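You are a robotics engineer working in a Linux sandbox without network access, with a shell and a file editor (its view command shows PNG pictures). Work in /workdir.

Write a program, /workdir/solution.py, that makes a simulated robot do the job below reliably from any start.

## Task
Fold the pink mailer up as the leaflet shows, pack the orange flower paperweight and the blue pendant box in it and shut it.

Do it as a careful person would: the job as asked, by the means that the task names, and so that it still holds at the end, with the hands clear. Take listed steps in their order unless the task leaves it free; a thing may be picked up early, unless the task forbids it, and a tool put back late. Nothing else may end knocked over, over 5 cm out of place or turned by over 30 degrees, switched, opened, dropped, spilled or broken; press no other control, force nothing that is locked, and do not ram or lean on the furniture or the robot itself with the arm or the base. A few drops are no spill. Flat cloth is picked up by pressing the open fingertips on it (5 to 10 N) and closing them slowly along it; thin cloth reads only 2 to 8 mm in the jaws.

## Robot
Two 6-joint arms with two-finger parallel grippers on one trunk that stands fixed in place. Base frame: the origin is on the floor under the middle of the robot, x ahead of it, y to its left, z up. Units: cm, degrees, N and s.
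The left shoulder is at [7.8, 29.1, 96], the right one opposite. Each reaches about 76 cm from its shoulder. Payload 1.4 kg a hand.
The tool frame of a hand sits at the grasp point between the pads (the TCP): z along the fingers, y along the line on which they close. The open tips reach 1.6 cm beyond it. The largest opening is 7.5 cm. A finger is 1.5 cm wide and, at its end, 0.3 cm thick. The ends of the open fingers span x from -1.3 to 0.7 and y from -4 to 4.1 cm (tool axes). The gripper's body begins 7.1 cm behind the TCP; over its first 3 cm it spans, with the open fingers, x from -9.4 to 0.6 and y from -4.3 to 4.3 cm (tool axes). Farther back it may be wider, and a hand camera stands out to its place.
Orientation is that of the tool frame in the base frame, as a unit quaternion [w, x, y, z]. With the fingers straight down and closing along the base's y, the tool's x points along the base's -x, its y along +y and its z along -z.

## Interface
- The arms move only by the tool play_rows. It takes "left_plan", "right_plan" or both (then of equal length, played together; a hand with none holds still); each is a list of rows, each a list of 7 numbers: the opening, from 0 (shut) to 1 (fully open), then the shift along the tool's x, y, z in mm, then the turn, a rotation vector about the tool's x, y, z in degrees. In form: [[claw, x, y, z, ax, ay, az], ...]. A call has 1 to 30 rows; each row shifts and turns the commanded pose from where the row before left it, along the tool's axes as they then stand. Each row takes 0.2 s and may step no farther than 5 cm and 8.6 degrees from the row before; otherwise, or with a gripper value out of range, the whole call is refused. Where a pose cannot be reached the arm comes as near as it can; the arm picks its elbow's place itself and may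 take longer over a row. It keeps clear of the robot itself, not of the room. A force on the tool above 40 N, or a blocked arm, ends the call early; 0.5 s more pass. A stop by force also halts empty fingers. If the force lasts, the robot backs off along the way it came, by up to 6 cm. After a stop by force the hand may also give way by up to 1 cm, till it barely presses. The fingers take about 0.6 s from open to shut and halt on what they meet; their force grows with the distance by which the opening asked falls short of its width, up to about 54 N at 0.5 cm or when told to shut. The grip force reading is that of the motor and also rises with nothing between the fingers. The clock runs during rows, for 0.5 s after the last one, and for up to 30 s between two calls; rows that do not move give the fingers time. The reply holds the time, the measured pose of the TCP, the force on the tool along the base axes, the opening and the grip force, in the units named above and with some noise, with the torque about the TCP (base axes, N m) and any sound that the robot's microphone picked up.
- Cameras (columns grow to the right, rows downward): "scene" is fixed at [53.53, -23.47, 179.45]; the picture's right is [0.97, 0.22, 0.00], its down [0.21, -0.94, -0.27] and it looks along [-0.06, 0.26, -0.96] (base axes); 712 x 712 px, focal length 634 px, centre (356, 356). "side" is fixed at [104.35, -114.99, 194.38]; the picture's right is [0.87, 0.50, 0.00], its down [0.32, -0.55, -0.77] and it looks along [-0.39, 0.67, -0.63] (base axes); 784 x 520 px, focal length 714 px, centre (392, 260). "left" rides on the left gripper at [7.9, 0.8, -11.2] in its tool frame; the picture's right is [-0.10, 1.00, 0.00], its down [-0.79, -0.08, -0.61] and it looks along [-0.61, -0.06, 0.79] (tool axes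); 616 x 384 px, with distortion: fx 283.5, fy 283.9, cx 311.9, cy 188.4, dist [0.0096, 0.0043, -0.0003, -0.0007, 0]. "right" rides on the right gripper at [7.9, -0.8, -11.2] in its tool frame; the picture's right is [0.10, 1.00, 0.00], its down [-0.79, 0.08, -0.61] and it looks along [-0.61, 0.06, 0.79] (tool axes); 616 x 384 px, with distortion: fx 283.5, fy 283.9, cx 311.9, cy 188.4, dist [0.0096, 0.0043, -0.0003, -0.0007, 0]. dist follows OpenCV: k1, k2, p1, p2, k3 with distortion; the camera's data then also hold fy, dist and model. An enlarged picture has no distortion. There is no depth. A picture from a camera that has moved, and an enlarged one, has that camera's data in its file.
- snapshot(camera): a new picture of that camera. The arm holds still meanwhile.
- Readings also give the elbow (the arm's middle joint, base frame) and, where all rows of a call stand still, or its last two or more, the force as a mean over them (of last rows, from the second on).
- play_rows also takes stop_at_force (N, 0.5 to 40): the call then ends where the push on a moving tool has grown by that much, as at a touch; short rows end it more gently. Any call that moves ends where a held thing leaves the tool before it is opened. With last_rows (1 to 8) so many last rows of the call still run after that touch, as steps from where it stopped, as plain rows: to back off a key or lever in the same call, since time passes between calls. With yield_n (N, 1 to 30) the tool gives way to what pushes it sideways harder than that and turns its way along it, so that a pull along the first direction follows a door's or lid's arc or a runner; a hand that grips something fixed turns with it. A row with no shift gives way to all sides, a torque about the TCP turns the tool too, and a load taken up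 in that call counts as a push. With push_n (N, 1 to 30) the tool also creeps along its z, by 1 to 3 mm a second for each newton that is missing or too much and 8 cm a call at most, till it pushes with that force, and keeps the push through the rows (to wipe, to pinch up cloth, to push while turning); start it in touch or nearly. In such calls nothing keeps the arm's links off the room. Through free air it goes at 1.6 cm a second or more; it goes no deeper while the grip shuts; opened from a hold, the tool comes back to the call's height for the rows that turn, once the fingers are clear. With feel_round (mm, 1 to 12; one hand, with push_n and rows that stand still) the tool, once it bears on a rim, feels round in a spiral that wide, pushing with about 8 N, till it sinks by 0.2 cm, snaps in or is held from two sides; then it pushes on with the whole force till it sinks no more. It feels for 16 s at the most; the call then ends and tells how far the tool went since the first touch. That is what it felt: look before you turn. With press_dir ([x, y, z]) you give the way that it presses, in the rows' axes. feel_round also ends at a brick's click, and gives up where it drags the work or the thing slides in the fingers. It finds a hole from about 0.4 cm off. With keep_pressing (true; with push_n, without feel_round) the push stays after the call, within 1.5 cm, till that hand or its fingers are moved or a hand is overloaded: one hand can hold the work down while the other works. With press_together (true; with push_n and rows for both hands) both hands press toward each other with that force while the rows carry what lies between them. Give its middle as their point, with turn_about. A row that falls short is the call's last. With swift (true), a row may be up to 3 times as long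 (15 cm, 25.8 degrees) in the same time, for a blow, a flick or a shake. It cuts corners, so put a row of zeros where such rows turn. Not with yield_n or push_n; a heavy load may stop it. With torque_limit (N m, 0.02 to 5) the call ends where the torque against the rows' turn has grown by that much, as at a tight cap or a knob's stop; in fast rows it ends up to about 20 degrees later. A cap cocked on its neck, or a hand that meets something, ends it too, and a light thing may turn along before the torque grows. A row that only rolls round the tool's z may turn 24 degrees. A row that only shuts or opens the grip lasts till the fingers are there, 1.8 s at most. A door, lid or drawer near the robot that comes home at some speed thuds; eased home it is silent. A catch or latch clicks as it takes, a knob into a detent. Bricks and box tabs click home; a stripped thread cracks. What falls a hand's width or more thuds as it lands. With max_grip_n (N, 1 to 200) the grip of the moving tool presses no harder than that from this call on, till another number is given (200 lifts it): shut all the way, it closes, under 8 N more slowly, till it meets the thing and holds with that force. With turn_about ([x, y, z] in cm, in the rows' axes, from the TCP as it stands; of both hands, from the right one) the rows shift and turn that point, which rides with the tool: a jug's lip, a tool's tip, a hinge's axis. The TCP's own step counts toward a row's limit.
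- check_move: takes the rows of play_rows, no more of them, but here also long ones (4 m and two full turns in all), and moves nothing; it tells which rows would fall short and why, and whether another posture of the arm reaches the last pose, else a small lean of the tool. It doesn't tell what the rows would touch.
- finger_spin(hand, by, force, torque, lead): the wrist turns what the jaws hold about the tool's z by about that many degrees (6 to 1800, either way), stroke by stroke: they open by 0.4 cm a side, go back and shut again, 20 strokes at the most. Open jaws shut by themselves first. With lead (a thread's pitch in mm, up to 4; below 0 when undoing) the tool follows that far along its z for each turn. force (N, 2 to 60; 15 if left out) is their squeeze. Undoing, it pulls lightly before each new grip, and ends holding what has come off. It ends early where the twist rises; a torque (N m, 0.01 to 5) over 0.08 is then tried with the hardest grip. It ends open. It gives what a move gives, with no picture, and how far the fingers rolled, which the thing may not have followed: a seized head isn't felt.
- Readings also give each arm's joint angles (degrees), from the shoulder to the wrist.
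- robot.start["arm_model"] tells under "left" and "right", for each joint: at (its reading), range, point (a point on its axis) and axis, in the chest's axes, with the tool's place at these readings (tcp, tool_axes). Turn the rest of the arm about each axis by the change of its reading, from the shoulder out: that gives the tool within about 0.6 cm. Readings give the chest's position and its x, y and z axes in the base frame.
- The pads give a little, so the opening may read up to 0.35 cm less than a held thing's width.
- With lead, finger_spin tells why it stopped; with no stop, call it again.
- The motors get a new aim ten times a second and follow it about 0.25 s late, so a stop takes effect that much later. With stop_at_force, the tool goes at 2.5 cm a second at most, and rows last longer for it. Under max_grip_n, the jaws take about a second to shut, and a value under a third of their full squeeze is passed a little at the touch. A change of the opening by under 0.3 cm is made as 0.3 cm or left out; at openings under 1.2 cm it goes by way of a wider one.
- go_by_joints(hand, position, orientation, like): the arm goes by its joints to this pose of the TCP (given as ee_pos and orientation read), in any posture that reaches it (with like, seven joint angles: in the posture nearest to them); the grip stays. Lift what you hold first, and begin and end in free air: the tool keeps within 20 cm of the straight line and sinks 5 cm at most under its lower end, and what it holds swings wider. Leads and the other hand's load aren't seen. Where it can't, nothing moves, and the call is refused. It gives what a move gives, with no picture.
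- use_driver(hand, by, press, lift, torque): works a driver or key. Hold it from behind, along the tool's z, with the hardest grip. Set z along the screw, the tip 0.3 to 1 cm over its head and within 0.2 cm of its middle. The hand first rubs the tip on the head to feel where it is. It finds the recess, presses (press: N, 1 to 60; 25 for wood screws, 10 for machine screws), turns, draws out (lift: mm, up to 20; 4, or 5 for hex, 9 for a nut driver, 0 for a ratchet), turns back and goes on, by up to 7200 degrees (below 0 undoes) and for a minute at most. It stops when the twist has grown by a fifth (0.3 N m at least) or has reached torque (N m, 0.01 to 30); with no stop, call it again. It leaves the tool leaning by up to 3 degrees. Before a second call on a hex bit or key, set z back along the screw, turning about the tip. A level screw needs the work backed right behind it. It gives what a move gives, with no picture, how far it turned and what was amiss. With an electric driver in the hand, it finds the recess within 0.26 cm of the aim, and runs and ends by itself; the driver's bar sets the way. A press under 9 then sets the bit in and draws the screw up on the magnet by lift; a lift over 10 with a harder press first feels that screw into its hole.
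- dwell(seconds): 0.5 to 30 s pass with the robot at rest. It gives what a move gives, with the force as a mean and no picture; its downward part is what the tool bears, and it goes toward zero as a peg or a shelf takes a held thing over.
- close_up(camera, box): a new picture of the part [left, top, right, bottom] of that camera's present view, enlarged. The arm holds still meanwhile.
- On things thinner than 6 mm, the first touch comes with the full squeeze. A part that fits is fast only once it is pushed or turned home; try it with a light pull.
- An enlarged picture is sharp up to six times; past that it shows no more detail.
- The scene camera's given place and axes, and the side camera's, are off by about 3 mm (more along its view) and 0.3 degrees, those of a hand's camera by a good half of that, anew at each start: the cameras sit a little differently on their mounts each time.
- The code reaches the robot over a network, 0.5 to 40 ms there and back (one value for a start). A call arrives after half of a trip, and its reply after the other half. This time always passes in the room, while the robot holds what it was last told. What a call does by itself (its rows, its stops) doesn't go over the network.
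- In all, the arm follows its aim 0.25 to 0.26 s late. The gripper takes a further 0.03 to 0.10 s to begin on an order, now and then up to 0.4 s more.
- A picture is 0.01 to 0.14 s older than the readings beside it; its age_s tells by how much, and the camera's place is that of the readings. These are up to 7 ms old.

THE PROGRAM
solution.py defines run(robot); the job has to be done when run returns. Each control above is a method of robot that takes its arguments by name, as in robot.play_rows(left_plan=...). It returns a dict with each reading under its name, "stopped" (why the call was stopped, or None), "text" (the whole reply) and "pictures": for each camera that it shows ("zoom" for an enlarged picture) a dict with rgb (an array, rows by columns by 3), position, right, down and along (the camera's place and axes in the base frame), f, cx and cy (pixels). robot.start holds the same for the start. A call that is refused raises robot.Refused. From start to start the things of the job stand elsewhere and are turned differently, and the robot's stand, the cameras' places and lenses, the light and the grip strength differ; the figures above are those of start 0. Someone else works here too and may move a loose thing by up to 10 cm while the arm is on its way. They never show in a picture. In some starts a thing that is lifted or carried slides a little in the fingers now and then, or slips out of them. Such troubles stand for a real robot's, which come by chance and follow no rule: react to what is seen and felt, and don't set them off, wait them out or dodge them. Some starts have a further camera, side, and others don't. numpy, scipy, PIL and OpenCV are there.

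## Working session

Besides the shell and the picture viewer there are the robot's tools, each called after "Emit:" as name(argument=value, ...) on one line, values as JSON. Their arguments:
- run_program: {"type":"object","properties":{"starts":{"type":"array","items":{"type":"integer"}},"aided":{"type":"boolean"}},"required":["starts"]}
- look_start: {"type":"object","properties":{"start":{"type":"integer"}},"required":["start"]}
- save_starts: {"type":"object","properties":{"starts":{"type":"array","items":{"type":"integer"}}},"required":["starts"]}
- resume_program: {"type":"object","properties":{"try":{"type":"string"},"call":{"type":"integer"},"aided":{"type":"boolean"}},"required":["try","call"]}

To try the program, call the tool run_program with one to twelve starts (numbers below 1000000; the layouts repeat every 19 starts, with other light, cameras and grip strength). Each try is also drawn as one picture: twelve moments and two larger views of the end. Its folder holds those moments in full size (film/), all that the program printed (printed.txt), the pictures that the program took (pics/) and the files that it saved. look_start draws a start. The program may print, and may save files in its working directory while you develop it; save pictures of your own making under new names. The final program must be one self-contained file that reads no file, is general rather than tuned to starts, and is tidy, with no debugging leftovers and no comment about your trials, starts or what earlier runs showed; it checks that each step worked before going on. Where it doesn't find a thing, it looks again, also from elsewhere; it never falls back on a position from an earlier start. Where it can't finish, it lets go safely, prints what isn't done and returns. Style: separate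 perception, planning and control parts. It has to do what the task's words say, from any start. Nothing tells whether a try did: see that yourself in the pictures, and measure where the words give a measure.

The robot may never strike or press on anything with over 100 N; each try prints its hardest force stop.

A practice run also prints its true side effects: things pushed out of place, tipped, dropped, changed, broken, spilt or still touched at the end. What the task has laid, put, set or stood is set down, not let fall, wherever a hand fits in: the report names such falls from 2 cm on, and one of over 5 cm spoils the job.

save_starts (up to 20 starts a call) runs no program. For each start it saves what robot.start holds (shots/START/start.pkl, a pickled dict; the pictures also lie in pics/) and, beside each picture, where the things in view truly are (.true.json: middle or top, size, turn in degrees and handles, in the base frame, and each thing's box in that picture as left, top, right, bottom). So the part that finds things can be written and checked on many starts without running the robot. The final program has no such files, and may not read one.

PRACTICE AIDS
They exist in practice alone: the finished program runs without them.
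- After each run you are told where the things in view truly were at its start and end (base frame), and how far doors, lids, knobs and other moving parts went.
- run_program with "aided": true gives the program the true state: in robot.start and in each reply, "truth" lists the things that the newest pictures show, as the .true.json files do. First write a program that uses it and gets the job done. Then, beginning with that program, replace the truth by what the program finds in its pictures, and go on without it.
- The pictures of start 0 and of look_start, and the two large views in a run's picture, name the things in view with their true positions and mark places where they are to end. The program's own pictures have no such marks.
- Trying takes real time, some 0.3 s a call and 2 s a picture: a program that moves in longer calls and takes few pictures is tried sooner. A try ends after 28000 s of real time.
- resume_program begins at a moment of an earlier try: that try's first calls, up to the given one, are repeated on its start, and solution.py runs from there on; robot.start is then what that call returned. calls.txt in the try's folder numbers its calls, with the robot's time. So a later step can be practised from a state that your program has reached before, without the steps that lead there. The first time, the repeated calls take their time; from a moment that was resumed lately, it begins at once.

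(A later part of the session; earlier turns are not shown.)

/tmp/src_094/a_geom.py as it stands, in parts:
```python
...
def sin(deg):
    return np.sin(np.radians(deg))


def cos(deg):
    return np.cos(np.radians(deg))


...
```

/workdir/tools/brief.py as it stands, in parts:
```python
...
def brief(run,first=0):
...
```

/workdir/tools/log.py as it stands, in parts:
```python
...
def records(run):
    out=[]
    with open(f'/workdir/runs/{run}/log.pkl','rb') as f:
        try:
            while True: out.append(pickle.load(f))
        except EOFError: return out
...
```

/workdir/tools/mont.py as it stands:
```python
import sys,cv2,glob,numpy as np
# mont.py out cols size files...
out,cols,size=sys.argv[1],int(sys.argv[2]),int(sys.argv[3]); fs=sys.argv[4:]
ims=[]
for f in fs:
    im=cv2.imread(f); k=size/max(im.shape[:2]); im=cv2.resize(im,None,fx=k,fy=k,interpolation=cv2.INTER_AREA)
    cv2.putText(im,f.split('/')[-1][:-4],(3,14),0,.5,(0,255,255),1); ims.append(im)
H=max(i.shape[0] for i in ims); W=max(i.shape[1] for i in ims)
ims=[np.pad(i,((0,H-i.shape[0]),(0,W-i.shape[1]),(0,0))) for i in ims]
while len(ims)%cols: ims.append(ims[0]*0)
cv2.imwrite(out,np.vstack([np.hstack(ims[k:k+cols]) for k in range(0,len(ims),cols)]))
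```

```bash
cd /workdir/runs/094_start53 && ls pics | sort -n | grep png | tail -34 | head -16 | tr '\n' ' '; python3 ../../tools/mont.py /workdir/pics/m.png 4 420 pics/1022_zoom.png pics/1023_zoom.png pics/1024_zoom.png pics/1026_zoom.png pics/1039_zoom.png pics/1040_zoom.png pics/1041_zoom.png pics/1043_zoom.png pics/1056_zoom.png pics/1057_zoom.png pics/1058_zoom.png pics/1091_scene.png; sed -n '975,1000p' calls.txt | cut -c1-150
```

```text
927_zoom.png 928_zoom.png 930_zoom.png 950_zoom.png 951_zoom.png 952_zoom.png 954_zoom.png 972_zoom.png 973_zoom.png 974_zoom.png 976_zoom.png 998_zoom.png 999_zoom.png 1000_zoom.png 1002_zoom.png 1022_zoom.png 975 2089.2 s play_rows
976 2093.9 s play_rows
977 2098.1 s play_rows
978 2098.2 s close_up
979 2098.3 s close_up
980 2098.4 s close_up
981 2102.7 s play_rows
982 2102.8 s close_up
983 2103.8 s play_rows
984 2104.5 s play_rows
985 2109.5 s play_rows
986 2110.3 s play_rows
987 2111.0 s play_rows
988 2111.8 s play_rows
989 2112.5 s play_rows
990 2118.7 s play_rows
991 2129.3 s dwell
992 2133.3 s play_rows
993 2136.1 s play_rows
994 2136.1 s close_up
995 2136.3 s close_up
996 2136.4 s close_up
997 2145.1 s play_rows
998 2145.1 s close_up
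999 2146.1 s play_rows
1000 2146.8 s play_rows
```

View /workdir/pics/m.png

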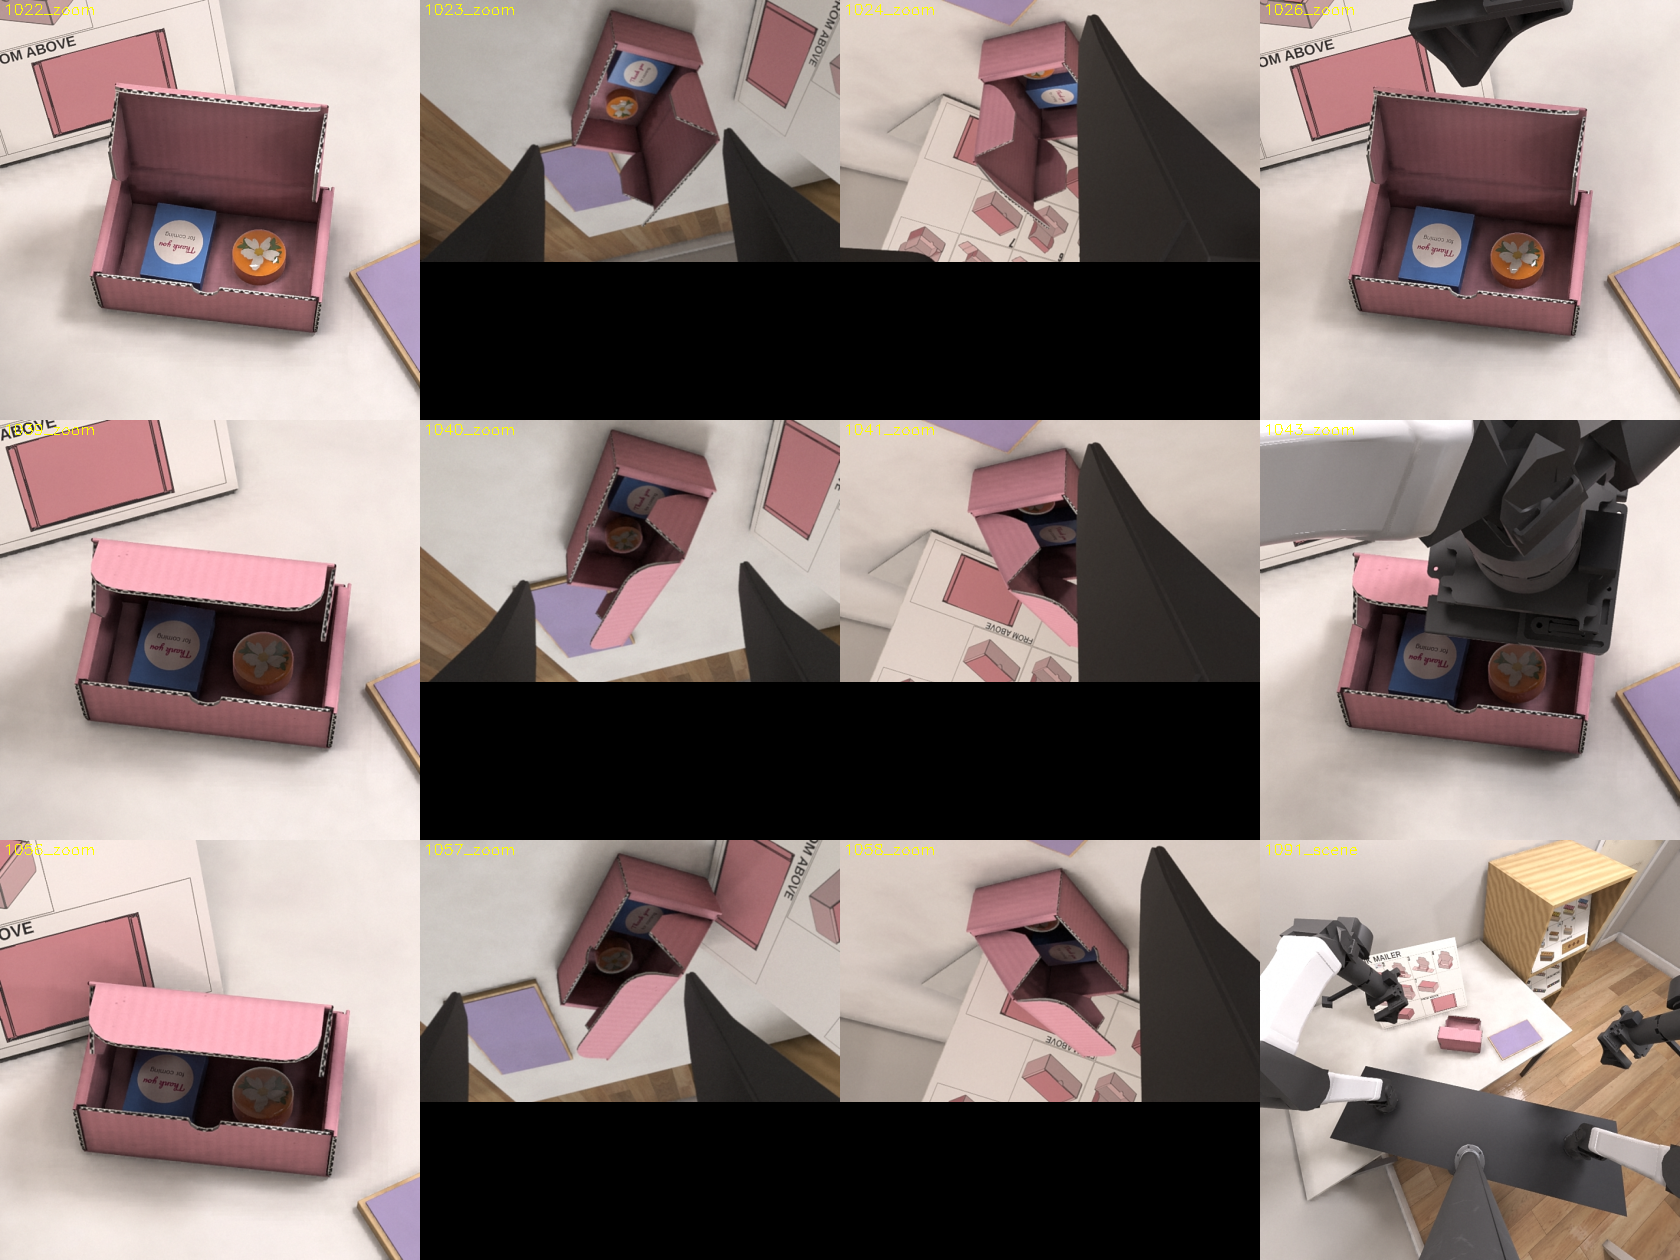

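```bash
cd /workdir && python3 tools/log.py 094_start50 102 122 | cut -c1-210; echo; python3 tools/log.py 094_start56 158 175 | cut -c1-210; cat src/d_ctrl.py | sed -n 1,211p
```

```text
102 approach>travel
104 enter>trim |L 0.1,2.7,2.9 lag 0.4,0.1,0.3 ld 0,0,0 f 3,-1,2 g 5.01/0
105 take_hold>enter |L 0.4,2.5,1.0 lag 0.1,0.3,-0.4 ld 0,0,0 f 1,-2,-10 g 4.98/0
106 enter>trim |L 0.8,2.4,1.0 lag -0.3,0.4,-0.4 ld 0,0,0 f 5,1,-11 g 5.01/0
107 sweep>take_hold |L 0.3,2.5,0.6 lag 0.2,0.3,0.0 ld 0,0,-19 f 0,-0,-22 g 5.01/0
108 sweep>travel
109 sweep>trim |R 2.7,-13.2,2.5 lag 0.0,0.7,0.5 ld 0,0,0 f -1,4,-3 g 0.00/39
110 sweep |R 2.7,-10.8,0.5 lag 0.0,1.4,0.5 ld 0,0,0 f -4,12,-12 g 0.00/39
111 sweep>trim |R 2.7,-10.7,0.5 lag -0.0,1.3,0.5 ld 0,0,0 f -5,17,-16 g 0.00/39
112 steer>work |L 0.3,2.5,0.6 lag 0.2,0.3,0.1 ld 0,0,-19 f 0,-0,-25 g 5.01/0 |R 2.7,-10.7,0.5 lag -0.0,1.3,0.5 ld 0,0,0 f -6,10,-13 g 0.00/39
113 steer>work |L 0.3,2.5,0.6 lag 0.2,0.3,0.1 ld 1,-2,-19 f 2,-3,-24 g 5.01/0 |R 2.7,-10.7,0.5 lag -0.0,1.3,0.5 ld -1,2,-1 f -6,13,-12 g 0.00/39
114 steer>work |L 0.3,2.5,0.6 lag 0.2,0.3,0.1 ld 1,-4,-19 f 2,-4,-25 g 5.01/0 |R 2.7,-10.7,0.5 lag -0.0,1.3,0.5 ld -1,4,-2 f -5,14,-13 g 0.00/39
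115 steer>work |L 0.3,2.4,0.6 lag 0.2,0.4,0.1 ld 2,-5,-19 f 4,-5,-24 g 5.01/0 |R 2.8,-10.7,0.5 lag -0.1,1.3,0.4 ld -2,5,-3 f -7,15,-14 g 0.00/39
116 release>let_go |R 4.7,-11.7,4.0 lag 0.0,-0.3,-0.1 ld 0,0,0 f 0,-3,3 g 0.00/39
117 release>let_go |L 1.2,2.7,3.3 lag -0.7,0.1,-0.2 ld 0,0,0 f -0,1,3 g 5.01/0
118 rest>travel
119 rest>travel

158 enter>trim |L -3.4,2.6,0.9 lag -0.1,0.2,-0.3 ld 0,0,0 f 2,6,-6 g 5.02/0
159 sweep>take_hold |L -3.6,2.6,0.7 lag 0.1,0.2,-0.0 ld 0,0,-19 f -1,0,-23 g 5.00/0
160 sweep>travel
161 sweep>trim |R 2.8,-12.9,2.7 lag -0.1,0.4,0.2 ld 0,0,0 f -4,3,-4 g 0.00/44
162 sweep |R 2.9,-10.3,0.5 lag -0.2,0.9,0.4 ld 0,0,0 f -6,10,-8 g 0.00/44
163 sweep>trim |R 2.8,-10.3,0.5 lag -0.1,0.9,0.5 ld 0,0,0 f -8,16,-13 g 0.00/44
164 steer>work |L -3.7,2.6,0.7 lag 0.2,0.2,-0.0 ld 0,0,-19 f -2,0,-24 g 5.00/1 |R 2.8,-10.3,0.5 lag -0.1,0.9,0.5 ld 0,0,0 f -7,11,-9 g 0.00/43
165 steer>work |L -3.6,2.6,0.6 lag 0.1,0.2,0.0 ld 0,-1,-19 f 1,2,-23 g 5.00/0 |R 2.9,-10.3,0.5 lag -0.2,0.9,0.5 ld -0,1,-0 f -7,12,-12 g 0.00/44
166 steer>work |L -3.7,2.3,0.6 lag 0.2,0.5,0.1 ld 1,-2,-19 f 1,-1,-22 g 5.00/0 |R 2.9,-10.3,0.5 lag -0.2,0.9,0.5 ld -1,2,-1 f -7,13,-10 g 0.00/44
167 steer>work |L -3.7,2.2,0.6 lag 0.2,0.6,0.1 ld 1,-4,-19 f 2,-1,-23 g 5.00/0 |R 2.9,-10.2,0.5 lag -0.2,0.8,0.4 ld -1,4,-1 f -7,13,-10 g 0.00/44
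168 push_along>work |L -3.6,2.5,0.7 lag 0.1,0.3,-0.0 ld 0,-2,-19 f 0,0,-20 g 5.00/0 |R 2.8,-9.9,1.4 lag -0.1,1.0,0.4 ld -0,2,4 f -5,11,2 g 0.00/44
169 push_along>work |L -3.8,2.2,0.6 lag 0.3,0.6,0.1 ld 1,-4,-19 f 3,-4,-22 g 5.00/0 |R 2.8,-9.8,1.5 lag -0.1,0.9,0.2 ld -1,4,4 f -6,12,1 g 0.00/43
170 push_along>work |L -3.8,2.2,0.6 lag 0.3,0.6,0.1 ld 1,-4,-19 f 3,-2,-22 g 5.00/0 |R 2.7,-9.0,2.6 lag -0.0,0.4,-0.4 ld -1,4,5 f -7,13,1 g 0.00/43
171 push_along>work |L -3.8,2.1,0.6 lag 0.3,0.7,0.0 ld 1,-6,-19 f 2,-4,-22 g 5.00/0 |R 2.3,-6.1,4.5 lag 0.4,-1.4,-1.5 ld -1,6,3 f -3,6,4 g 0.00/44
172 push_along>work |L -3.7,2.1,0.6 lag 0.2,0.7,0.0 ld 1,-7,-19 f 2,-8,-22 g 5.00/0 |R 2.2,-0.4,6.9 lag 0.5,-4.5,-3.2 ld -1,7,-1 f -3,6,-1 g 0.00/44
173 push_along>work |L -3.6,2.3,0.7 lag 0.1,0.5,-0.0 ld 1,-4,-19 f 3,2,-19 g 5.00/0 |R 3.7,0.8,2.7 lag -1.0,-3.0,0.2 ld -1,4,-4 f -4,7,-2 g 0.00/43
174 sweep>wait
175 sweep>work |L -3.6,2.6,0.7 lag 0.1,0.2,0.0 ld 0,0,-19 f -1,1,-15 g 5.02/1 |R 5.0,-10.6,6.1 lag 0.1,-0.1,0.2 ld 0,0,0 f 3,-3,3 g 0.00/44


# ============================================================================ control


class Arm:
    """Turns aims into rows, making up for the joints' offsets, friction and give."""

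    def __init__(self, hand, reading):
        self.hand, self.misreading = hand, Misreading(hand)
        self.rub = np.zeros(6)  # where each joint is in its dead band, from -1 to 1
        self.adrift = True  # whether its command is known only roughly
        self.read(reading)
        self.restart(self.gap)

    def read(self, reading):
        R = Rotation.from_quat(np.roll(reading[self.hand + "_orientation"], -1)).as_matrix()
        self.read_pose = reading[self.hand + "_ee_pos"] + R @ TIP, R
        self.read_joints = inverse(self.hand, *self.read_pose)[0]
        self.gap = reading[self.hand + "_finger_gap"]
        self.grip = reading[self.hand + "_gripper_force"]
        self.force = np.array(reading[self.hand + "_ft_force"])

    def restart(self, gap):
        """The command has become the measured pose."""
        self.command, self.aim = self.read_pose, Pose(*self.pose, gap)

    def learn(self, misreading):
        aim = self.misreading.reading(self.aim.tip, self.aim.R)
        self.misreading, self.aim = misreading, Pose(*misreading.true_pose(aim), self.aim.gap)

    @property
    def joints(self):
        return self.read_joints - JOINT_PLAY * self.rub

    @property
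    def pose(self):
        return self.misreading.true_pose(self.joints)

    @property
    def tip(self):
        return self.pose[0]

    @property
    def aim_joints(self):
        return inverse(self.hand, self.aim.tip, self.aim.R)[0]

    @property
    def at_rest(self):
        return np.abs(self.aim_joints - REST).max() < 1

    def balls(self):
        return arm_balls(self.hand, self.aim_joints, self.aim.gap)

    def rows_to_joints(self, q, gap):
        tip, R = forward(self.hand, q)
        rows = []
        while True:
            now, axes = self.command
            shift = axes.T @ ((tip - R @ TIP) - (now - axes @ TIP))
            twist = rot_log(axes.T @ R)
            share = 1 / max(np.linalg.norm(shift) / 4.95, np.linalg.norm(twist) / 8.5, 1)
            turned = axes @ rot_exp(twist * share)
            self.command = now - axes @ TIP + axes @ shift * share + turned @ TIP, turned
            rows.append([float(x) for x in (np.clip(gap / FULL_GAP, 0, 1), *shift * share * 10, *twist * share)])
            if share == 1:
                return rows

    def take_back(self, rows):
        """Rows that were made ready haven't been played."""
        tip, R = self.command
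        centre = tip - R @ TIP
        for row in rows[::-1]:
            R = R @ rot_exp(row[4:]).T
            centre = centre - R @ row[1:4] / 10
        self.command, self.aim = (centre + R @ TIP, R), Pose(*self.pose, self.aim.gap)

    def deflection(self, pose):
        """The joints' readings at a pose, and by how much its load bends the joints."""
        q = self.misreading.reading(pose.tip, pose.R)
        return q, give(self.hand, q, pose.load)

    def compliance(self):
        """The fingertips' give, in cm for a newton."""
        J = np.degrees(jacobian(self.hand, self.aim_joints)[:3])
        return J @ (J / JOINT_STIFFNESS).T / 100

    def rows_to(self, pose):
        (q, bend), (q_before, bend_before) = self.deflection(pose), self.deflection(self.aim)
        self.rub = np.clip(self.rub + (q - q_before + 0.3 * (bend - bend_before)) / 0.12, -1, 1)
        self.aim = pose
        return self.rows_to_joints(q + (JOINT_FRICTION + JOINT_PLAY) * self.rub + bend, pose.gap)

    def rows_along(self, poses, step=3.0, swing=6.0):
        rows = []
        for pose in poses:
            a = self.aim
            twist = rot_log(a.R.T @ pose.R)
            count = max(np.linalg.norm(pose.tip - a.tip) / step, np.linalg.norm(twist) / swing, np.linalg.norm((pose.load - a.load)[:3]) / 4, 1)
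            for t in np.linspace(0, 1, int(np.ceil(count - 1e-6)) + 1)[1:]:
                rows += self.rows_to(a.toward(pose, t))
        return rows

    def rows_through(self, postures, gap):
        rows = []
        for q in postures:
            start = self.aim_joints
            tips, R = forward(self.hand, np.linspace(start, q, 9))
            travel = np.linalg.norm(np.diff(tips, axis=0), axis=1).max() / 4.2
            swing = np.linalg.norm(rot_log(transpose(R[:-1]) @ R[1:]), axis=1).max() / 7.6
            for between in np.linspace(start, q, int(8 * max(travel, swing)) + 2)[1:]:
                rows += self.rows_to(Pose(*forward(self.hand, between), gap))
        return rows

    def rows_to_trim(self):
        """A nudge that takes each joint the last bit through its friction."""
        error = self.misreading.reading(self.aim.tip, self.aim.R) - self.joints
        command, way = inverse(self.hand, *self.command)[0], np.sign(error)
        held = np.maximum((command - self.read_joints) * way, 0.7 * JOINT_FRICTION)
        off = np.abs(error) > [0.08, 0.1, 0.1, 0.2, 0.2, 0.5]
        self.rub = np.where(off, way, self.rub)
        return self.rows_to_joints(np.where(off, self.read_joints + error + way * held, command), self.aim.gap)


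class Body:
    """Both arms, and the calls that move them."""

    def __init__(self, robot):
        self.robot, self.heard = robot, ""
        self.arms = {hand: Arm(hand, robot.start) for hand in SIDE}

    def note(self, reading):
        self.heard += "".join(line for line in reading["text"].splitlines() if line.startswith("heard"))
        for arm in self.arms.values():
            if arm.hand + "_ee_pos" in reading:
                arm.read(reading)
        return reading

    def play(self, plans, **options):
        """Plays rows; tells whether they ran to their end, or were stopped because something left the jaws."""
        count = max(map(len, plans.values()))
        plans = {hand: rows + [[rows[-1][0], 0, 0, 0, 0, 0, 0]] * (count - len(rows)) for hand, rows in plans.items()}
        for first in range(0, count, 30):
            try:
                reply = self.note(self.robot.play_rows(**{hand + "_plan": rows[first:first + 30] for hand, rows in plans.items()}, **options))
            except self.robot.Refused as refusal:
                for hand, rows in plans.items():
                    self.arms[hand].take_back(rows[first:])
                raise Stuck(str(refusal))
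            if reply["stopped"]:
                for arm in self.arms.values():
                    arm.restart(arm.aim.gap)
                    arm.adrift = True
                if "left the tool" in reply["text"]:
                    return False
                raise Stuck("an arm was stopped by what it met")
            if short := dict(re.findall(r"(left|right) hand out of reach\D*(\d+)", reply["text"])):
                for hand, rows in plans.items():
                    self.arms[hand].take_back(rows[first + min(map(int, short.values())) - (hand in short):])
                    self.arms[hand].adrift |= hand in short
                raise Stuck("an arm fell short")
        return True

    def send_afresh(self, hand):
        """Sends an arm in free air to its aim outright, when it isn't known just where rows have left its command."""
        arm = self.arms[hand]
        tip, R = forward(hand, arm.misreading.reading(arm.aim.tip, arm.aim.R))
        self.note(self.robot.go_by_joints(hand=hand, position=list(tip - R @ TIP), orientation=list(np.roll(Rotation.from_matrix(R).as_quat(), 1))))
        arm.command, arm.adrift = (tip, R), False

    def move(self, hand, poses, step=3.0, swing=6.0, **options):
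        return self.play({hand: self.arms[hand].rows_along(poses, step, swing)}, **options)

    def set_jaws(self, hand, gap, force=200):
        """Opens or shuts the jaws with the arm still, and waits till they are there or hold something."""
        arm = self.arms[hand]
        arm.aim = arm.aim.but(gap=gap)
        for _ in range(3):
            self.play({hand: [[gap / FULL_GAP, 0, 0, 0, 0, 0, 0]] * 3}, max_grip_n=force)
            if abs(arm.gap - gap) < 0.2 or arm.grip > min(force / 2, 20):
                return

    def trim(self, hand, tolerance=0.12, tries=2):
        arm = self.arms[hand]
        for _ in range(tries):
            if np.linalg.norm(arm.tip - arm.aim.tip) > tolerance:
                self.play({hand: arm.rows_to_trim()})

    def move_both(self, routes, step):
        """Leads both hands through their poses, in step with each other."""
        plans = {hand: [] for hand in routes}
        for poses in zip(*routes.values()):
            legs = {hand: (self.arms[hand].aim, pose) for hand, pose in zip(routes, poses)}
            count = max(max(np.linalg.norm(b.tip - a.tip) / step, np.linalg.norm(rot_log(a.R.T @ b.R)) / 5, np.linalg.norm(b.load - a.load) / 3) for a, b in legs.values())
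            for share in np.linspace(0, 1, int(count) + 2)[1:]:
                for hand, (a, b) in legs.items():
                    plans[hand] += self.arms[hand].rows_to(a.toward(b, share))
        return self.play(plans)

    def travel(self, scene, hand, pose, cargo=None):
        """Takes a hand through free air to a pose; the jaws change their opening where there is most room for that."""
        arm = self.arms[hand]
        goal = inverse(hand, pose.tip, pose.R)[0]
        gap = arm.aim.gap if np.abs(goal - REST).max() < 1 else pose.gap
        width = arm.gap if cargo is not None else gap if arm.at_rest else max(gap, arm.gap)
        way = plan_transit(scene, hand, arm.aim_joints, goal, width, self.arms[OTHER[hand]].balls(), cargo)
        if not self.play({hand: arm.rows_through(way, gap) + arm.rows_to(pose) + arm.rows_to(pose)}):
            raise Stuck(f"something left the {hand} hand on its way")

    def wait(self, seconds):
        self.note(self.robot.dwell(seconds=seconds))
```

```bash
cd /workdir && python3 tools/log.py 094_start55 156 208 | grep -v "travel$" | cut -c1-190; ./py <<'EOF'
import glob,re,numpy as np
from log import records
import os
for run in sorted(glob.glob('runs/089_*')+glob.glob('runs/094_*')):
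    run=os.path.basename(run); out=[]
    for r in records(run):
        if r['chain'][-1:]==['crease_top'] and len([k for k in r['kw'] if k.endswith('_plan')])==1:
            h=[k for k in r['kw'] if k.endswith('_plan')][0][:-5]; x=r['arms'][h]
            p=r['place']; c,s=np.cos(np.radians(p[2])),np.sin(np.radians(p[2])); A=np.array([[c,-s,0],[s,c,0],[0,0,1]])
            l=(x['aim']-x['tip'])@A; out.append('%s %.1f,%.1f'%(h[0],abs(l[0]),l[2]))
    print(run[-2:],out,end='; ')
EOF
```

```text
158 enter>trim |L -3.2,-4.7,7.3 lag 0.2,0.1,0.4 ld 0,0,0 f -3,-3,0 g 3.37/0
159 take_hold>enter |L -3.4,-5.2,3.0 lag 0.4,0.2,0.2 ld 0,0,0 f 1,-1,-4 g 3.37/0
160 enter>trim |L -3.2,-5.0,3.0 lag 0.2,0.1,0.2 ld 0,0,0 f 0,-1,3 g 3.37/0
161 pinch>set_jaws |L -3.0,-4.9,3.0 lag 0.0,0.0,0.1 ld 0,0,0 f 0,-1,-0 g 0.26/24
162 turn_by_ear>take_hold |L -3.2,-5.0,2.9 lag 0.2,0.1,0.3 ld 0,0,-9 f 0,0,-11 g 0.26/25
164 turn_by_ear>enter |R 10.0,7.4,1.4 lag -0.3,0.0,0.0 ld 0,0,0 f -1,-7,1 g 3.29/0
165 enter>trim |R 9.8,7.5,1.4 lag -0.2,-0.1,0.0 ld 0,0,0 f -1,10,-2 g 3.29/1
166 pinch>set_jaws |R 9.7,7.7,1.4 lag -0.1,-0.3,-0.0 ld 0,0,0 f -2,6,-2 g 0.22/30
167 turn_pinched>work |L -3.2,-5.1,2.9 lag 0.2,0.2,0.3 ld 0,0,-9 f -0,-2,-12 g 0.26/24 |R 9.6,6.2,3.8 lag 0.0,-0.7,-1.1 ld 0,0,0 f 1,-7,1 g 0.41/32
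168 turn_pinched>wait
169 turn_pinched>work |L -3.2,-5.0,2.9 lag 0.2,0.1,0.3 ld 0,0,-9 f -1,0,-11 g 0.30/24 |R 9.5,7.4,2.8 lag 0.2,-0.8,-0.5 ld 0,0,0 f 2,8,-1 g 0.26/24
170 turn_pinched>let_go |R 9.7,6.9,2.5 lag -0.0,-0.2,-0.2 ld 0,0,0 f 0,6,-2 g 3.37/0
171 turn_pinched>let_go |R 12.9,5.9,5.1 lag -0.2,-0.3,0.3 ld 0,0,0 f 0,-7,2 g 3.37/0
173 turn_by_ear>enter |R 10.2,6.6,2.6 lag -0.2,0.1,-0.1 ld 0,0,0 f -1,-6,0 g 4.25/0
174 pinch>set_jaws |R 10.2,6.9,2.8 lag -0.2,-0.2,-0.3 ld 0,0,0 f 0,-1,0 g 0.22/30
175 turn_pinched>work |L -3.2,-5.0,2.9 lag 0.2,0.1,0.3 ld 0,0,-9 f -1,-0,-11 g 0.30/25 |R 9.9,4.5,3.7 lag 0.1,-0.9,-1.2 ld 0,0,0 f 1,-5,1 g 0.78/30
176 turn_pinched>wait
177 turn_pinched>work |L -3.2,-5.0,2.9 lag 0.2,0.1,0.3 ld 0,0,-9 f -0,-0,-13 g 0.30/25 |R 9.9,5.5,3.5 lag 0.0,-0.7,-0.6 ld 0,0,0 f 1,6,-2 g 0.59/27
178 turn_pinched>let_go |R 10.0,5.4,3.5 lag -0.0,-0.6,-0.6 ld 0,0,0 f -1,2,-2 g 4.33/0
179 turn_pinched>let_go |R 12.8,3.4,5.8 lag -0.1,-0.4,0.2 ld 0,0,0 f 1,-5,2 g 4.33/0
180 turn_by_ear>let_go |L -2.8,-4.8,3.2 lag -0.2,-0.1,0.0 ld 0,0,0 f -0,-1,4 g 3.44/0
181 turn_by_ear>let_go |L -2.5,-4.4,7.8 lag -0.5,-0.2,-0.1 ld 0,0,0 f -1,1,3 g 3.44/0
190 enter>trim |L -3.3,-5.0,7.3 lag 0.3,0.3,0.4 ld 0,0,0 f 4,3,0 g 3.44/0
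191 take_hold>enter |L -3.4,-5.1,3.0 lag 0.4,0.1,0.2 ld 0,0,0 f 0,-2,-3 g 3.44/0
192 enter>trim |L -3.3,-5.1,3.0 lag 0.3,0.1,0.2 ld 0,0,0 f 5,1,-1 g 3.44/0
193 pinch>set_jaws |L -3.2,-5.1,3.0 lag 0.2,0.1,0.2 ld 0,0,0 f 4,2,-1 g 0.26/25
194 turn_by_ear>take_hold |L -3.3,-5.1,2.9 lag 0.3,0.1,0.2 ld 0,0,-9 f -3,-3,-12 g 0.26/25
196 turn_by_ear>enter |R 10.3,6.2,2.3 lag -0.2,0.4,0.3 ld 0,0,0 f -1,-5,1 g 4.51/0
197 enter>trim |R 10.1,6.2,2.4 lag -0.1,0.4,0.2 ld 0,0,0 f -1,9,0 g 4.51/0
198 pinch>set_jaws |R 10.1,6.3,2.4 lag -0.1,0.3,0.2 ld 0,0,0 f -1,7,-1 g 0.22/30
199 turn_pinched>work |L -3.3,-5.1,2.9 lag 0.3,0.1,0.3 ld 0,0,-9 f -1,-0,-12 g 0.26/25 |R 9.9,4.2,3.6 lag 0.1,-0.7,-1.1 ld 0,0,0 f -2,-5,2 g 0.52/30
200 turn_pinched>wait
201 turn_pinched>work |L -3.3,-5.0,2.9 lag 0.3,0.1,0.3 ld 0,0,-9 f -0,-1,-11 g 0.26/25 |R 9.8,5.2,3.7 lag 0.2,-0.5,-0.7 ld 0,0,0 f 1,6,-2 g 0.26/28
202 turn_pinched>let_go |R 10.0,4.8,3.2 lag -0.0,-0.1,-0.2 ld 0,0,0 f 0,6,-2 g 4.51/0
203 turn_pinched>let_go |R 12.8,3.2,5.8 lag -0.1,-0.3,0.2 ld 0,0,0 f 2,-6,2 g 4.51/0
204 turn_by_ear>let_go |L -3.0,-5.0,3.2 lag -0.0,0.1,0.0 ld 0,0,0 f 0,1,3 g 3.44/0
205 turn_by_ear>let_go |L -2.6,-4.4,7.6 lag -0.4,-0.3,0.1 ld 0,0,0 f 0,1,3 g 3.44/0
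38 ['r 0.6,-0.2', 'l 0.7,-0.1']; 39 ['r 0.8,-0.1', 'l 0.8,-0.1']; 40 ['r 0.8,0.2', 'l 0.5,0.2']; 41 ['r 1.0,-0.1', 'l 0.1,0.5']; 42 ['r 0.5,0.1', 'l 0.1,0.2']; 43 ['r 0.8,-0.0', 'l 0.2,0.2']; 44 ['r 0.6,0.1', 'l 0.3,0.3']; 45 ['r 0.5,-0.1', 'l 0.2,0.2']; 46 ['r 0.4,0.2', 'l 0.2,-0.1']; 48 ['r 0.2,0.2', 'l 0.3,-0.0']; 47 ['r 0.5,-0.0', 'l 0.3,0.2']; 49 ['r 0.6,0.1', 'l 0.4,-0.0']; 50 []; 51 ['r 0.9,-0.1', 'l 0.3,0.4']; 52 ['r 0.7,-0.0', 'l 0.2,0.3']; 53 ['r 0.6,0.6', 'l 0.7,0.4']; 54 ['r 0.2,-0.1', 'l 0.1,0.3']; 55 []; 56 ['r 0.7,0.0', 'l 0.3,0.2']; 62 ['r 0.9,0.1', 'l 0.1,0.2']; 64 ['r 0.7,-0.1', 'l 0.0,0.2']; 
```

```bash
cd /workdir && ./py <<'EOF'
import glob,re,numpy as np,os,subprocess
from log import records
from scipy.spatial.transform import Rotation
for run in sorted(glob.glob('runs/089_*')+glob.glob('runs/094_*')):
    run=os.path.basename(run); out=[]; R=records(run)
    for i,r in enumerate(R):
        if r['chain'][-3:]==['turn_by_ear','turn_pinched','wait']:
            q=R[i-1]; hs=[h for h in r['arms'] if abs(r['arms'][h]['load'][2])<1]; h=hs[0]; x=r['arms'][h]; o=r['arms']['left' if h=='right' else 'right']
            p=r['place']; c,s=np.cos(np.radians(p[2])),np.sin(np.radians(p[2])); A=np.array([[c,-s,0],[s,c,0],[0,0,1]])
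            l=(x['aim']-x['tip'])@A; tw=np.degrees(Rotation.from_matrix(x['aimR']@x['R'].T).as_rotvec())@A
            out.append('%s%s g%.2f z%.1f a%.0f'%(h[0],'P' if o['gap']>2 else 'F',x['gap'],l[2],tw[0]))
    b=subprocess.run(['python3','tools/brief.py',run],capture_output=True,text=True).stdout
    bw=[re.findall(r'BW=(\d+)',l) for l in b.split('\n') if 'BW=' in l][:3]
    print(run[-2:],' | '.join(out),[x[0] for x in bw])
EOF
grep -h -i -E "dent|spoil|damag|crush|torn" runs/094_*/*.txt runs/06[0-2]_*/*.txt | head -5; ls runs/094_start47
```

```text
38 lF g0.36 z-1.0 a1 | lF g0.54 z-0.7 a1 | lF g0.24 z-0.1 a-0 ['30', '45', '46']
39 lF g0.24 z-0.2 a1 | lF g0.24 z-0.5 a0 ['44', '41', '90']
40 rF g0.28 z-0.7 a1 | rF g0.55 z-1.4 a-0 | rF g0.32 z-0.9 a0 ['31', '38', '34']
41 lF g0.22 z-0.7 a1 | lF g0.26 z-1.1 a-1 ['43', '36', '89']
42 rF g0.25 z-0.9 a0 | rF g0.48 z-1.9 a-1 | rF g0.34 z-1.4 a-0 ['28', '35', '90']
43 lF g0.25 z-0.8 a-1 | lF g0.27 z-0.5 a0 ['41', '38', '86']
44 lF g0.26 z-0.7 a1 | lF g0.44 z-0.6 a1 ['38', '90']
45 lF g0.41 z-1.2 a-0 | lF g0.36 z-0.6 a-0 ['39', '34', '90']
46 lF g0.27 z-0.8 a1 | lF g0.31 z-0.6 a1 ['40', '90']
48 rP g0.23 z0.3 a0 | rP g0.23 z-0.5 a-0 ['41', '35', '90']
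47 lF g0.31 z-1.1 a-1 | lF g0.59 z-1.1 a0 | lF g0.26 z-0.8 a-0 ['32', '43', '90']
49 rF g0.26 z-0.9 a0 | rF g0.41 z-1.5 a-0 | rF g0.26 z-0.5 a0 ['32', '42', '90']
50  []
51 lF g0.24 z-0.4 a-0 | lF g0.31 z-0.6 a-0 ['41', '90']
52 rP g0.23 z0.3 a-0 | rP g0.23 z0.1 a0 ['40', '37', '43']
53 rF g0.27 z-1.4 a0 | rF g0.27 z-0.6 a1 ['39', '38', '40']
54 lF g0.25 z-0.6 a1 | lF g0.40 z-0.7 a1 | lF g0.25 z-0.2 a-1 ['36', '47', '39']
55 rF g0.41 z-1.1 a1 | rF g0.81 z-1.3 a-0 | rF g0.52 z-1.2 a0 ['23', '31', '24']
56 lF g0.24 z-0.6 a1 | lF g0.36 z-0.8 a1 | lF g0.24 z-0.2 a-0 ['36', '47', '90']
62 lF g0.24 z-0.1 a0 | lF g0.24 z-0.5 a-1 ['44', '90']
64 lF g0.29 z-1.3 a0 | lF g0.57 z-1.0 a0 | lF g0.22 z-0.6 a-1 ['32', '46', '90']
calls.txt
film
film.png
log.pkl
mark_121.pkl
mark_134.pkl
mark_168.pkl
mark_192.pkl
mark_207.pkl
mark_222.pkl
mark_257.pkl
mark_292.pkl
mark_325.pkl
mark_356.pkl
mark_420.pkl
mark_477.pkl
mark_499.pkl
mark_521.pkl
mark_542.pkl
mark_567.pkl
mark_58.pkl
mark_592.pkl
mark_605.pkl
mark_617.pkl
mark_638.pkl
mark_663.pkl
mark_674.pkl
mark_686.pkl
mark_698.pkl
mark_721.pkl
mark_73.pkl
mark_732.pkl
mark_744.pkl
mark_760.pkl
mark_787.pkl
mark_88.pkl
pics
printed.txt
solution.py
```

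```bash
cd /workdir && cat src/b_things.py | sed -n 1,108p; ls runs/094_start56/pics | sort -n | grep png | tail -9 | tr '\n' ' '; grep -n "EASY, FAIR\|RISKY =" src/[a-g]_*.py
```

```text
# ============================================================================ perception: the other things

WEIGHT, BOX = "orange flower paperweight", "blue pendant box"
BOARD_HALF, BOARD_HEIGHT = (11, 6.5), 1.1
SHAPES = {  # outline and height
    "board": (np.array([(1, 1), (-1, 1), (-1, -1), (1, -1)]) * BOARD_HALF, BOARD_HEIGHT),
    BOX: (np.array([(1, 1), (-1, 1), (-1, -1), (1, -1)]) * [2.5, 3.5], 2.0),
    WEIGHT: (2.2 * np.array([(cos(a), sin(a)) for a in range(0, 360, 15)]), 2.2),
}
LEAFLET_SLANT, TABLE_WIDTH = 30, 111
DRAWINGS = np.array([(10.1, 5.5), (-10.3, 5.3)] + [(x, 14.3) for x in (-15.3, -5.2, 4.9)] + [(x, 21.9) for x in (-15.3, -5.2, 4.9, 15)])


class Thing:
    """An upright prism, and the middle of its foot."""

    def __init__(self, name, foot, yaw):
        self.name, self.foot, self.yaw, self.axes = name, np.array(foot, float), yaw, turn(Z, yaw)
        self.outline, self.height = SHAPES[name]

    def corners(self):
        return self.foot + np.array([(x, y, z) for x, y in self.outline for z in (0, self.height)]) @ self.axes.T

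    def block(self):
        return Block([*self.outline.min(0), 0], [*self.outline.max(0), self.height], self.foot, self.axes)


def fit_thing(view, name, pixels, level):
    """The thing on a level whose outline fits a patch best, and by how many cm it misses."""
    ways = np.array([(cos(a), sin(a)) for a in range(0, 360, 10)]).T
    middle = view.on_level((pixels.min(0) + pixels.max(0)) / 2, level + SHAPES[name][1] / 2)
    extent, scale = (pixels @ ways).max(0), view.depth(middle) / view.f
    thing = lambda x: Thing(name, (x[0], x[1], level), x[2])
    misses = lambda x: ((view.project(thing(x).corners()) @ ways).max(0) - extent) * scale
    best = min((least_squares(misses, [*middle[:2], yaw], loss="soft_l1", f_scale=0.15) for yaw in (0, 45, 90, 135)), key=lambda fit: fit.cost)
    return thing(best.x), np.abs(best.fun).mean()


def purple(view):
    return (view.blue > 1.2 * view.green) & (view.red > 0.97 * view.green) & (view.blue > 1.08 * view.red)


def find_board(view, known=None):
    """The board that the items are offered on; the known one if what shows of it still fits that."""
    for pixels in patches(opened(purple(view), 3))[:1]:
        felt = view.on_level(pixels, TABLE + BOARD_HEIGHT)
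        middle, (length, width), yaw = cv2.minAreaRect(np.float32(felt[:, :2]))
        if min(length, width) > 9 and not (known and known.block().distance(felt).max() < 0.6):
            return Thing("board", (*middle, TABLE), yaw + 90 * (width > length))
    return known


def find_item(view, name, level, tray):
    """The paperweight or the box, or None; level gives the height of what carries a thing at a place, tray the tray's rim."""
    red, green, blue = view.red, view.green, view.blue
    if name == WEIGHT:
        colours = [(red > (1 + 1.9 * tint) * green) & (green > (1 + tint) * blue) & (red > least) for tint, least in ((0.15, 0.45), (0.06, 0.45), (0.15, 0.22))]
    else:
        colours = [(blue > (1 + 2.5 * tint) * red) & (green > (1 + tint) * red) & (blue > least) for tint, least in ((0.1, 0.25), (0.035, 0.25), (0.1, 0.13))]
    width = max(3, 2 * round(0.25 * view.f / (view.eye[2] - TABLE)) + 1)
    backdrop = np.zeros(red.shape, np.uint8)
    for pixels in patches(opened(purple(view), 3))[:1] + [np.int32(view.project(tray))] * bool(view.depth(tray).min() > 2):
        cv2.fillConvexPoly(backdrop, cv2.convexHull(pixels), 1)
    pale = (cv2.erode(backdrop, np.ones((3, 3))) > 0) & (green > 0.88 * blue) & (green > 0.86 * red) & (green > 0.8)  # print or glare
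    fits = []
    for colour in colours:
        for pixels in patches(cv2.morphologyEx(np.uint8(opened(colour, 3) | opened(colour | pale, width)), cv2.MORPH_CLOSE, np.ones((5, 5))))[:8]:
            if colours[1][pixels[:, 1], pixels[:, 0]].mean() > 0.12:
                fits.append(fit_thing(view, name, cv2.convexHull(pixels)[:, 0], level(view.on_level(pixels.mean(0), TABLE + 2))))
    thing, miss = min(fits, key=lambda fit: fit[1], default=(None, 9))
    return thing if miss < 0.3 else None


def find_leaflet(view, mailer):
    """The leaflet's stand as an obstacle, or None; it is known by the places of its drawings."""
    drawings = np.array([pixels.mean(0) for pixels in patches(opened(view.pink > 0.25, 5), 60) if len(pixels) * (view.depth(mailer.origin) / view.f) ** 2 < 150])
    axes = turn(Z, np.arange(-170, -9)) @ turn(X, -LEAFLET_SLANT)
    layouts, options = np.insert(DRAWINGS, 1, 0, 1) @ transpose(axes), [(2.6, None, None)]
    for spot, k in product(drawings[:4], range(len(DRAWINGS))):
        feet = view.on_level(spot, TABLE + layouts[0, k, 2]) - layouts[:, k]
        misses = np.linalg.norm(view.project(feet[:, None] + layouts)[..., None, :] - drawings, axis=-1).min(-1) * view.depth(feet)[:, None] / view.f
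        misses = np.minimum(misses, 4).mean(1)
        options.append((misses.min(), feet[misses.argmin()], axes[misses.argmin()]))
    _, foot, axes = min(options, key=lambda option: option[0])
    return None if foot is None else Block((-21, 0, 0), (21, 25, 31), foot, axes)


def find_table(view, leaflet, middle):
    """The table's near right corner and its axes: along the front edge to the right, to the back, and up.

    Where the right edge is out of view, it is reckoned from a place that is about midway along the table.
    """
    facing = round(np.degrees(np.arctan2(leaflet.axes[1, 0], leaflet.axes[0, 0])))
    board = cv2.dilate(np.uint8(opened(purple(view), 5)), np.ones((31, 31))) > 0
    wood = opened((view.vivid > 0.2) & (view.green > 1.1 * view.blue), 7) & ~board
    top = cv2.blur(np.float32((view.bright > 0.6) & (view.vivid < 0.15)), (3, 3))
    beyond_it = np.maximum(wood, 0.35 * opened(view.bright < 0.4, 7))
    along, back, options = np.arange(80, -40.0, -1), np.arange(-40, 60.0), []
    for yaw in range(facing - 25, facing + 26):
        axes = turn(Z, yaw)
        places = middle + along[:, None, None] * axes[:, 0] + back[:, None] * axes[:, 1]
        on, off = (view.read(layer, view.project(places)) for layer in (top, beyond_it))
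        right, front = (on[2:] * off[:-2]).sum(1)[:40], (on[:, 2:] * off[:, :-2]).sum(0)[:40]
        right = np.maximum(right, 8 * (along[1:41] == TABLE_WIDTH // 2))
        options.append((right.max() + front.max(), places[right.argmax() + 1, front.argmax() + 1], axes))
    return max(options, key=lambda option: option[0])[1:]
600_zoom.png 601_scene.png 602_zoom.png 603_zoom.png 605_left.png 608_right.png 612_scene.png 615_scene.png 618_scene.png src/c_plan.py:8:EASY, FAIR, RISKY = 35, 60, 120  # costs of plans; from 46 on, some margin is used up
```

```bash
cd /workdir/runs/094_start56 && python3 ../../tools/mont.py /workdir/pics/m.png 3 520 pics/603_zoom.png pics/605_left.png pics/608_right.png pics/612_scene.png pics/615_scene.png pics/618_scene.png; cat /workdir/tools/relook.py | head -40
```

```text
"""replays the pictures of a look"""
import os; os.environ['OMP_NUM_THREADS']=os.environ['OPENBLAS_NUM_THREADS']='1'
import sys; sys.path.insert(0,'/workdir/tools')
from lib import *
def pictures(run):
    L=[l.split() for l in open(f'/workdir/runs/{run}/calls.txt')]; calls=[int(l[0]) for l in L if l[3] in('snapshot','close_up')]
    files=[f for f in sorted(glob.glob(f'/workdir/runs/{run}/pics/*.png'),key=lambda f:int(f.split('/')[-1].split('_')[0])) if '/000_' not in f]
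    return dict(zip(calls[::-1],files[::-1]))
class Replay:
    def __init__(s,files): s.files=list(files)
    def snapshot(s,camera): return {'pictures':{camera:pic(s.files.pop(0))}}
    def close_up(s,camera,box): return {'pictures':{'zoom':pic(s.files.pop(0))}}
def view(job,camera,file):
    job.eyes.robot=Replay([file]); job.eyes.window=lambda *a:None; return job.eyes.view(camera)
def truth(run,call): return marked(run,call)
def look_views(run,call):
    job=load(run,call); P=pictures(run); c=call-('scene' in P[call].split('/')[-1])
    return job,[view(job,cam,P[k]) for cam,k in zip(('scene','left','right'),range(c-2,c+1))],[P[k] for k in range(c-2,c+1)]
```

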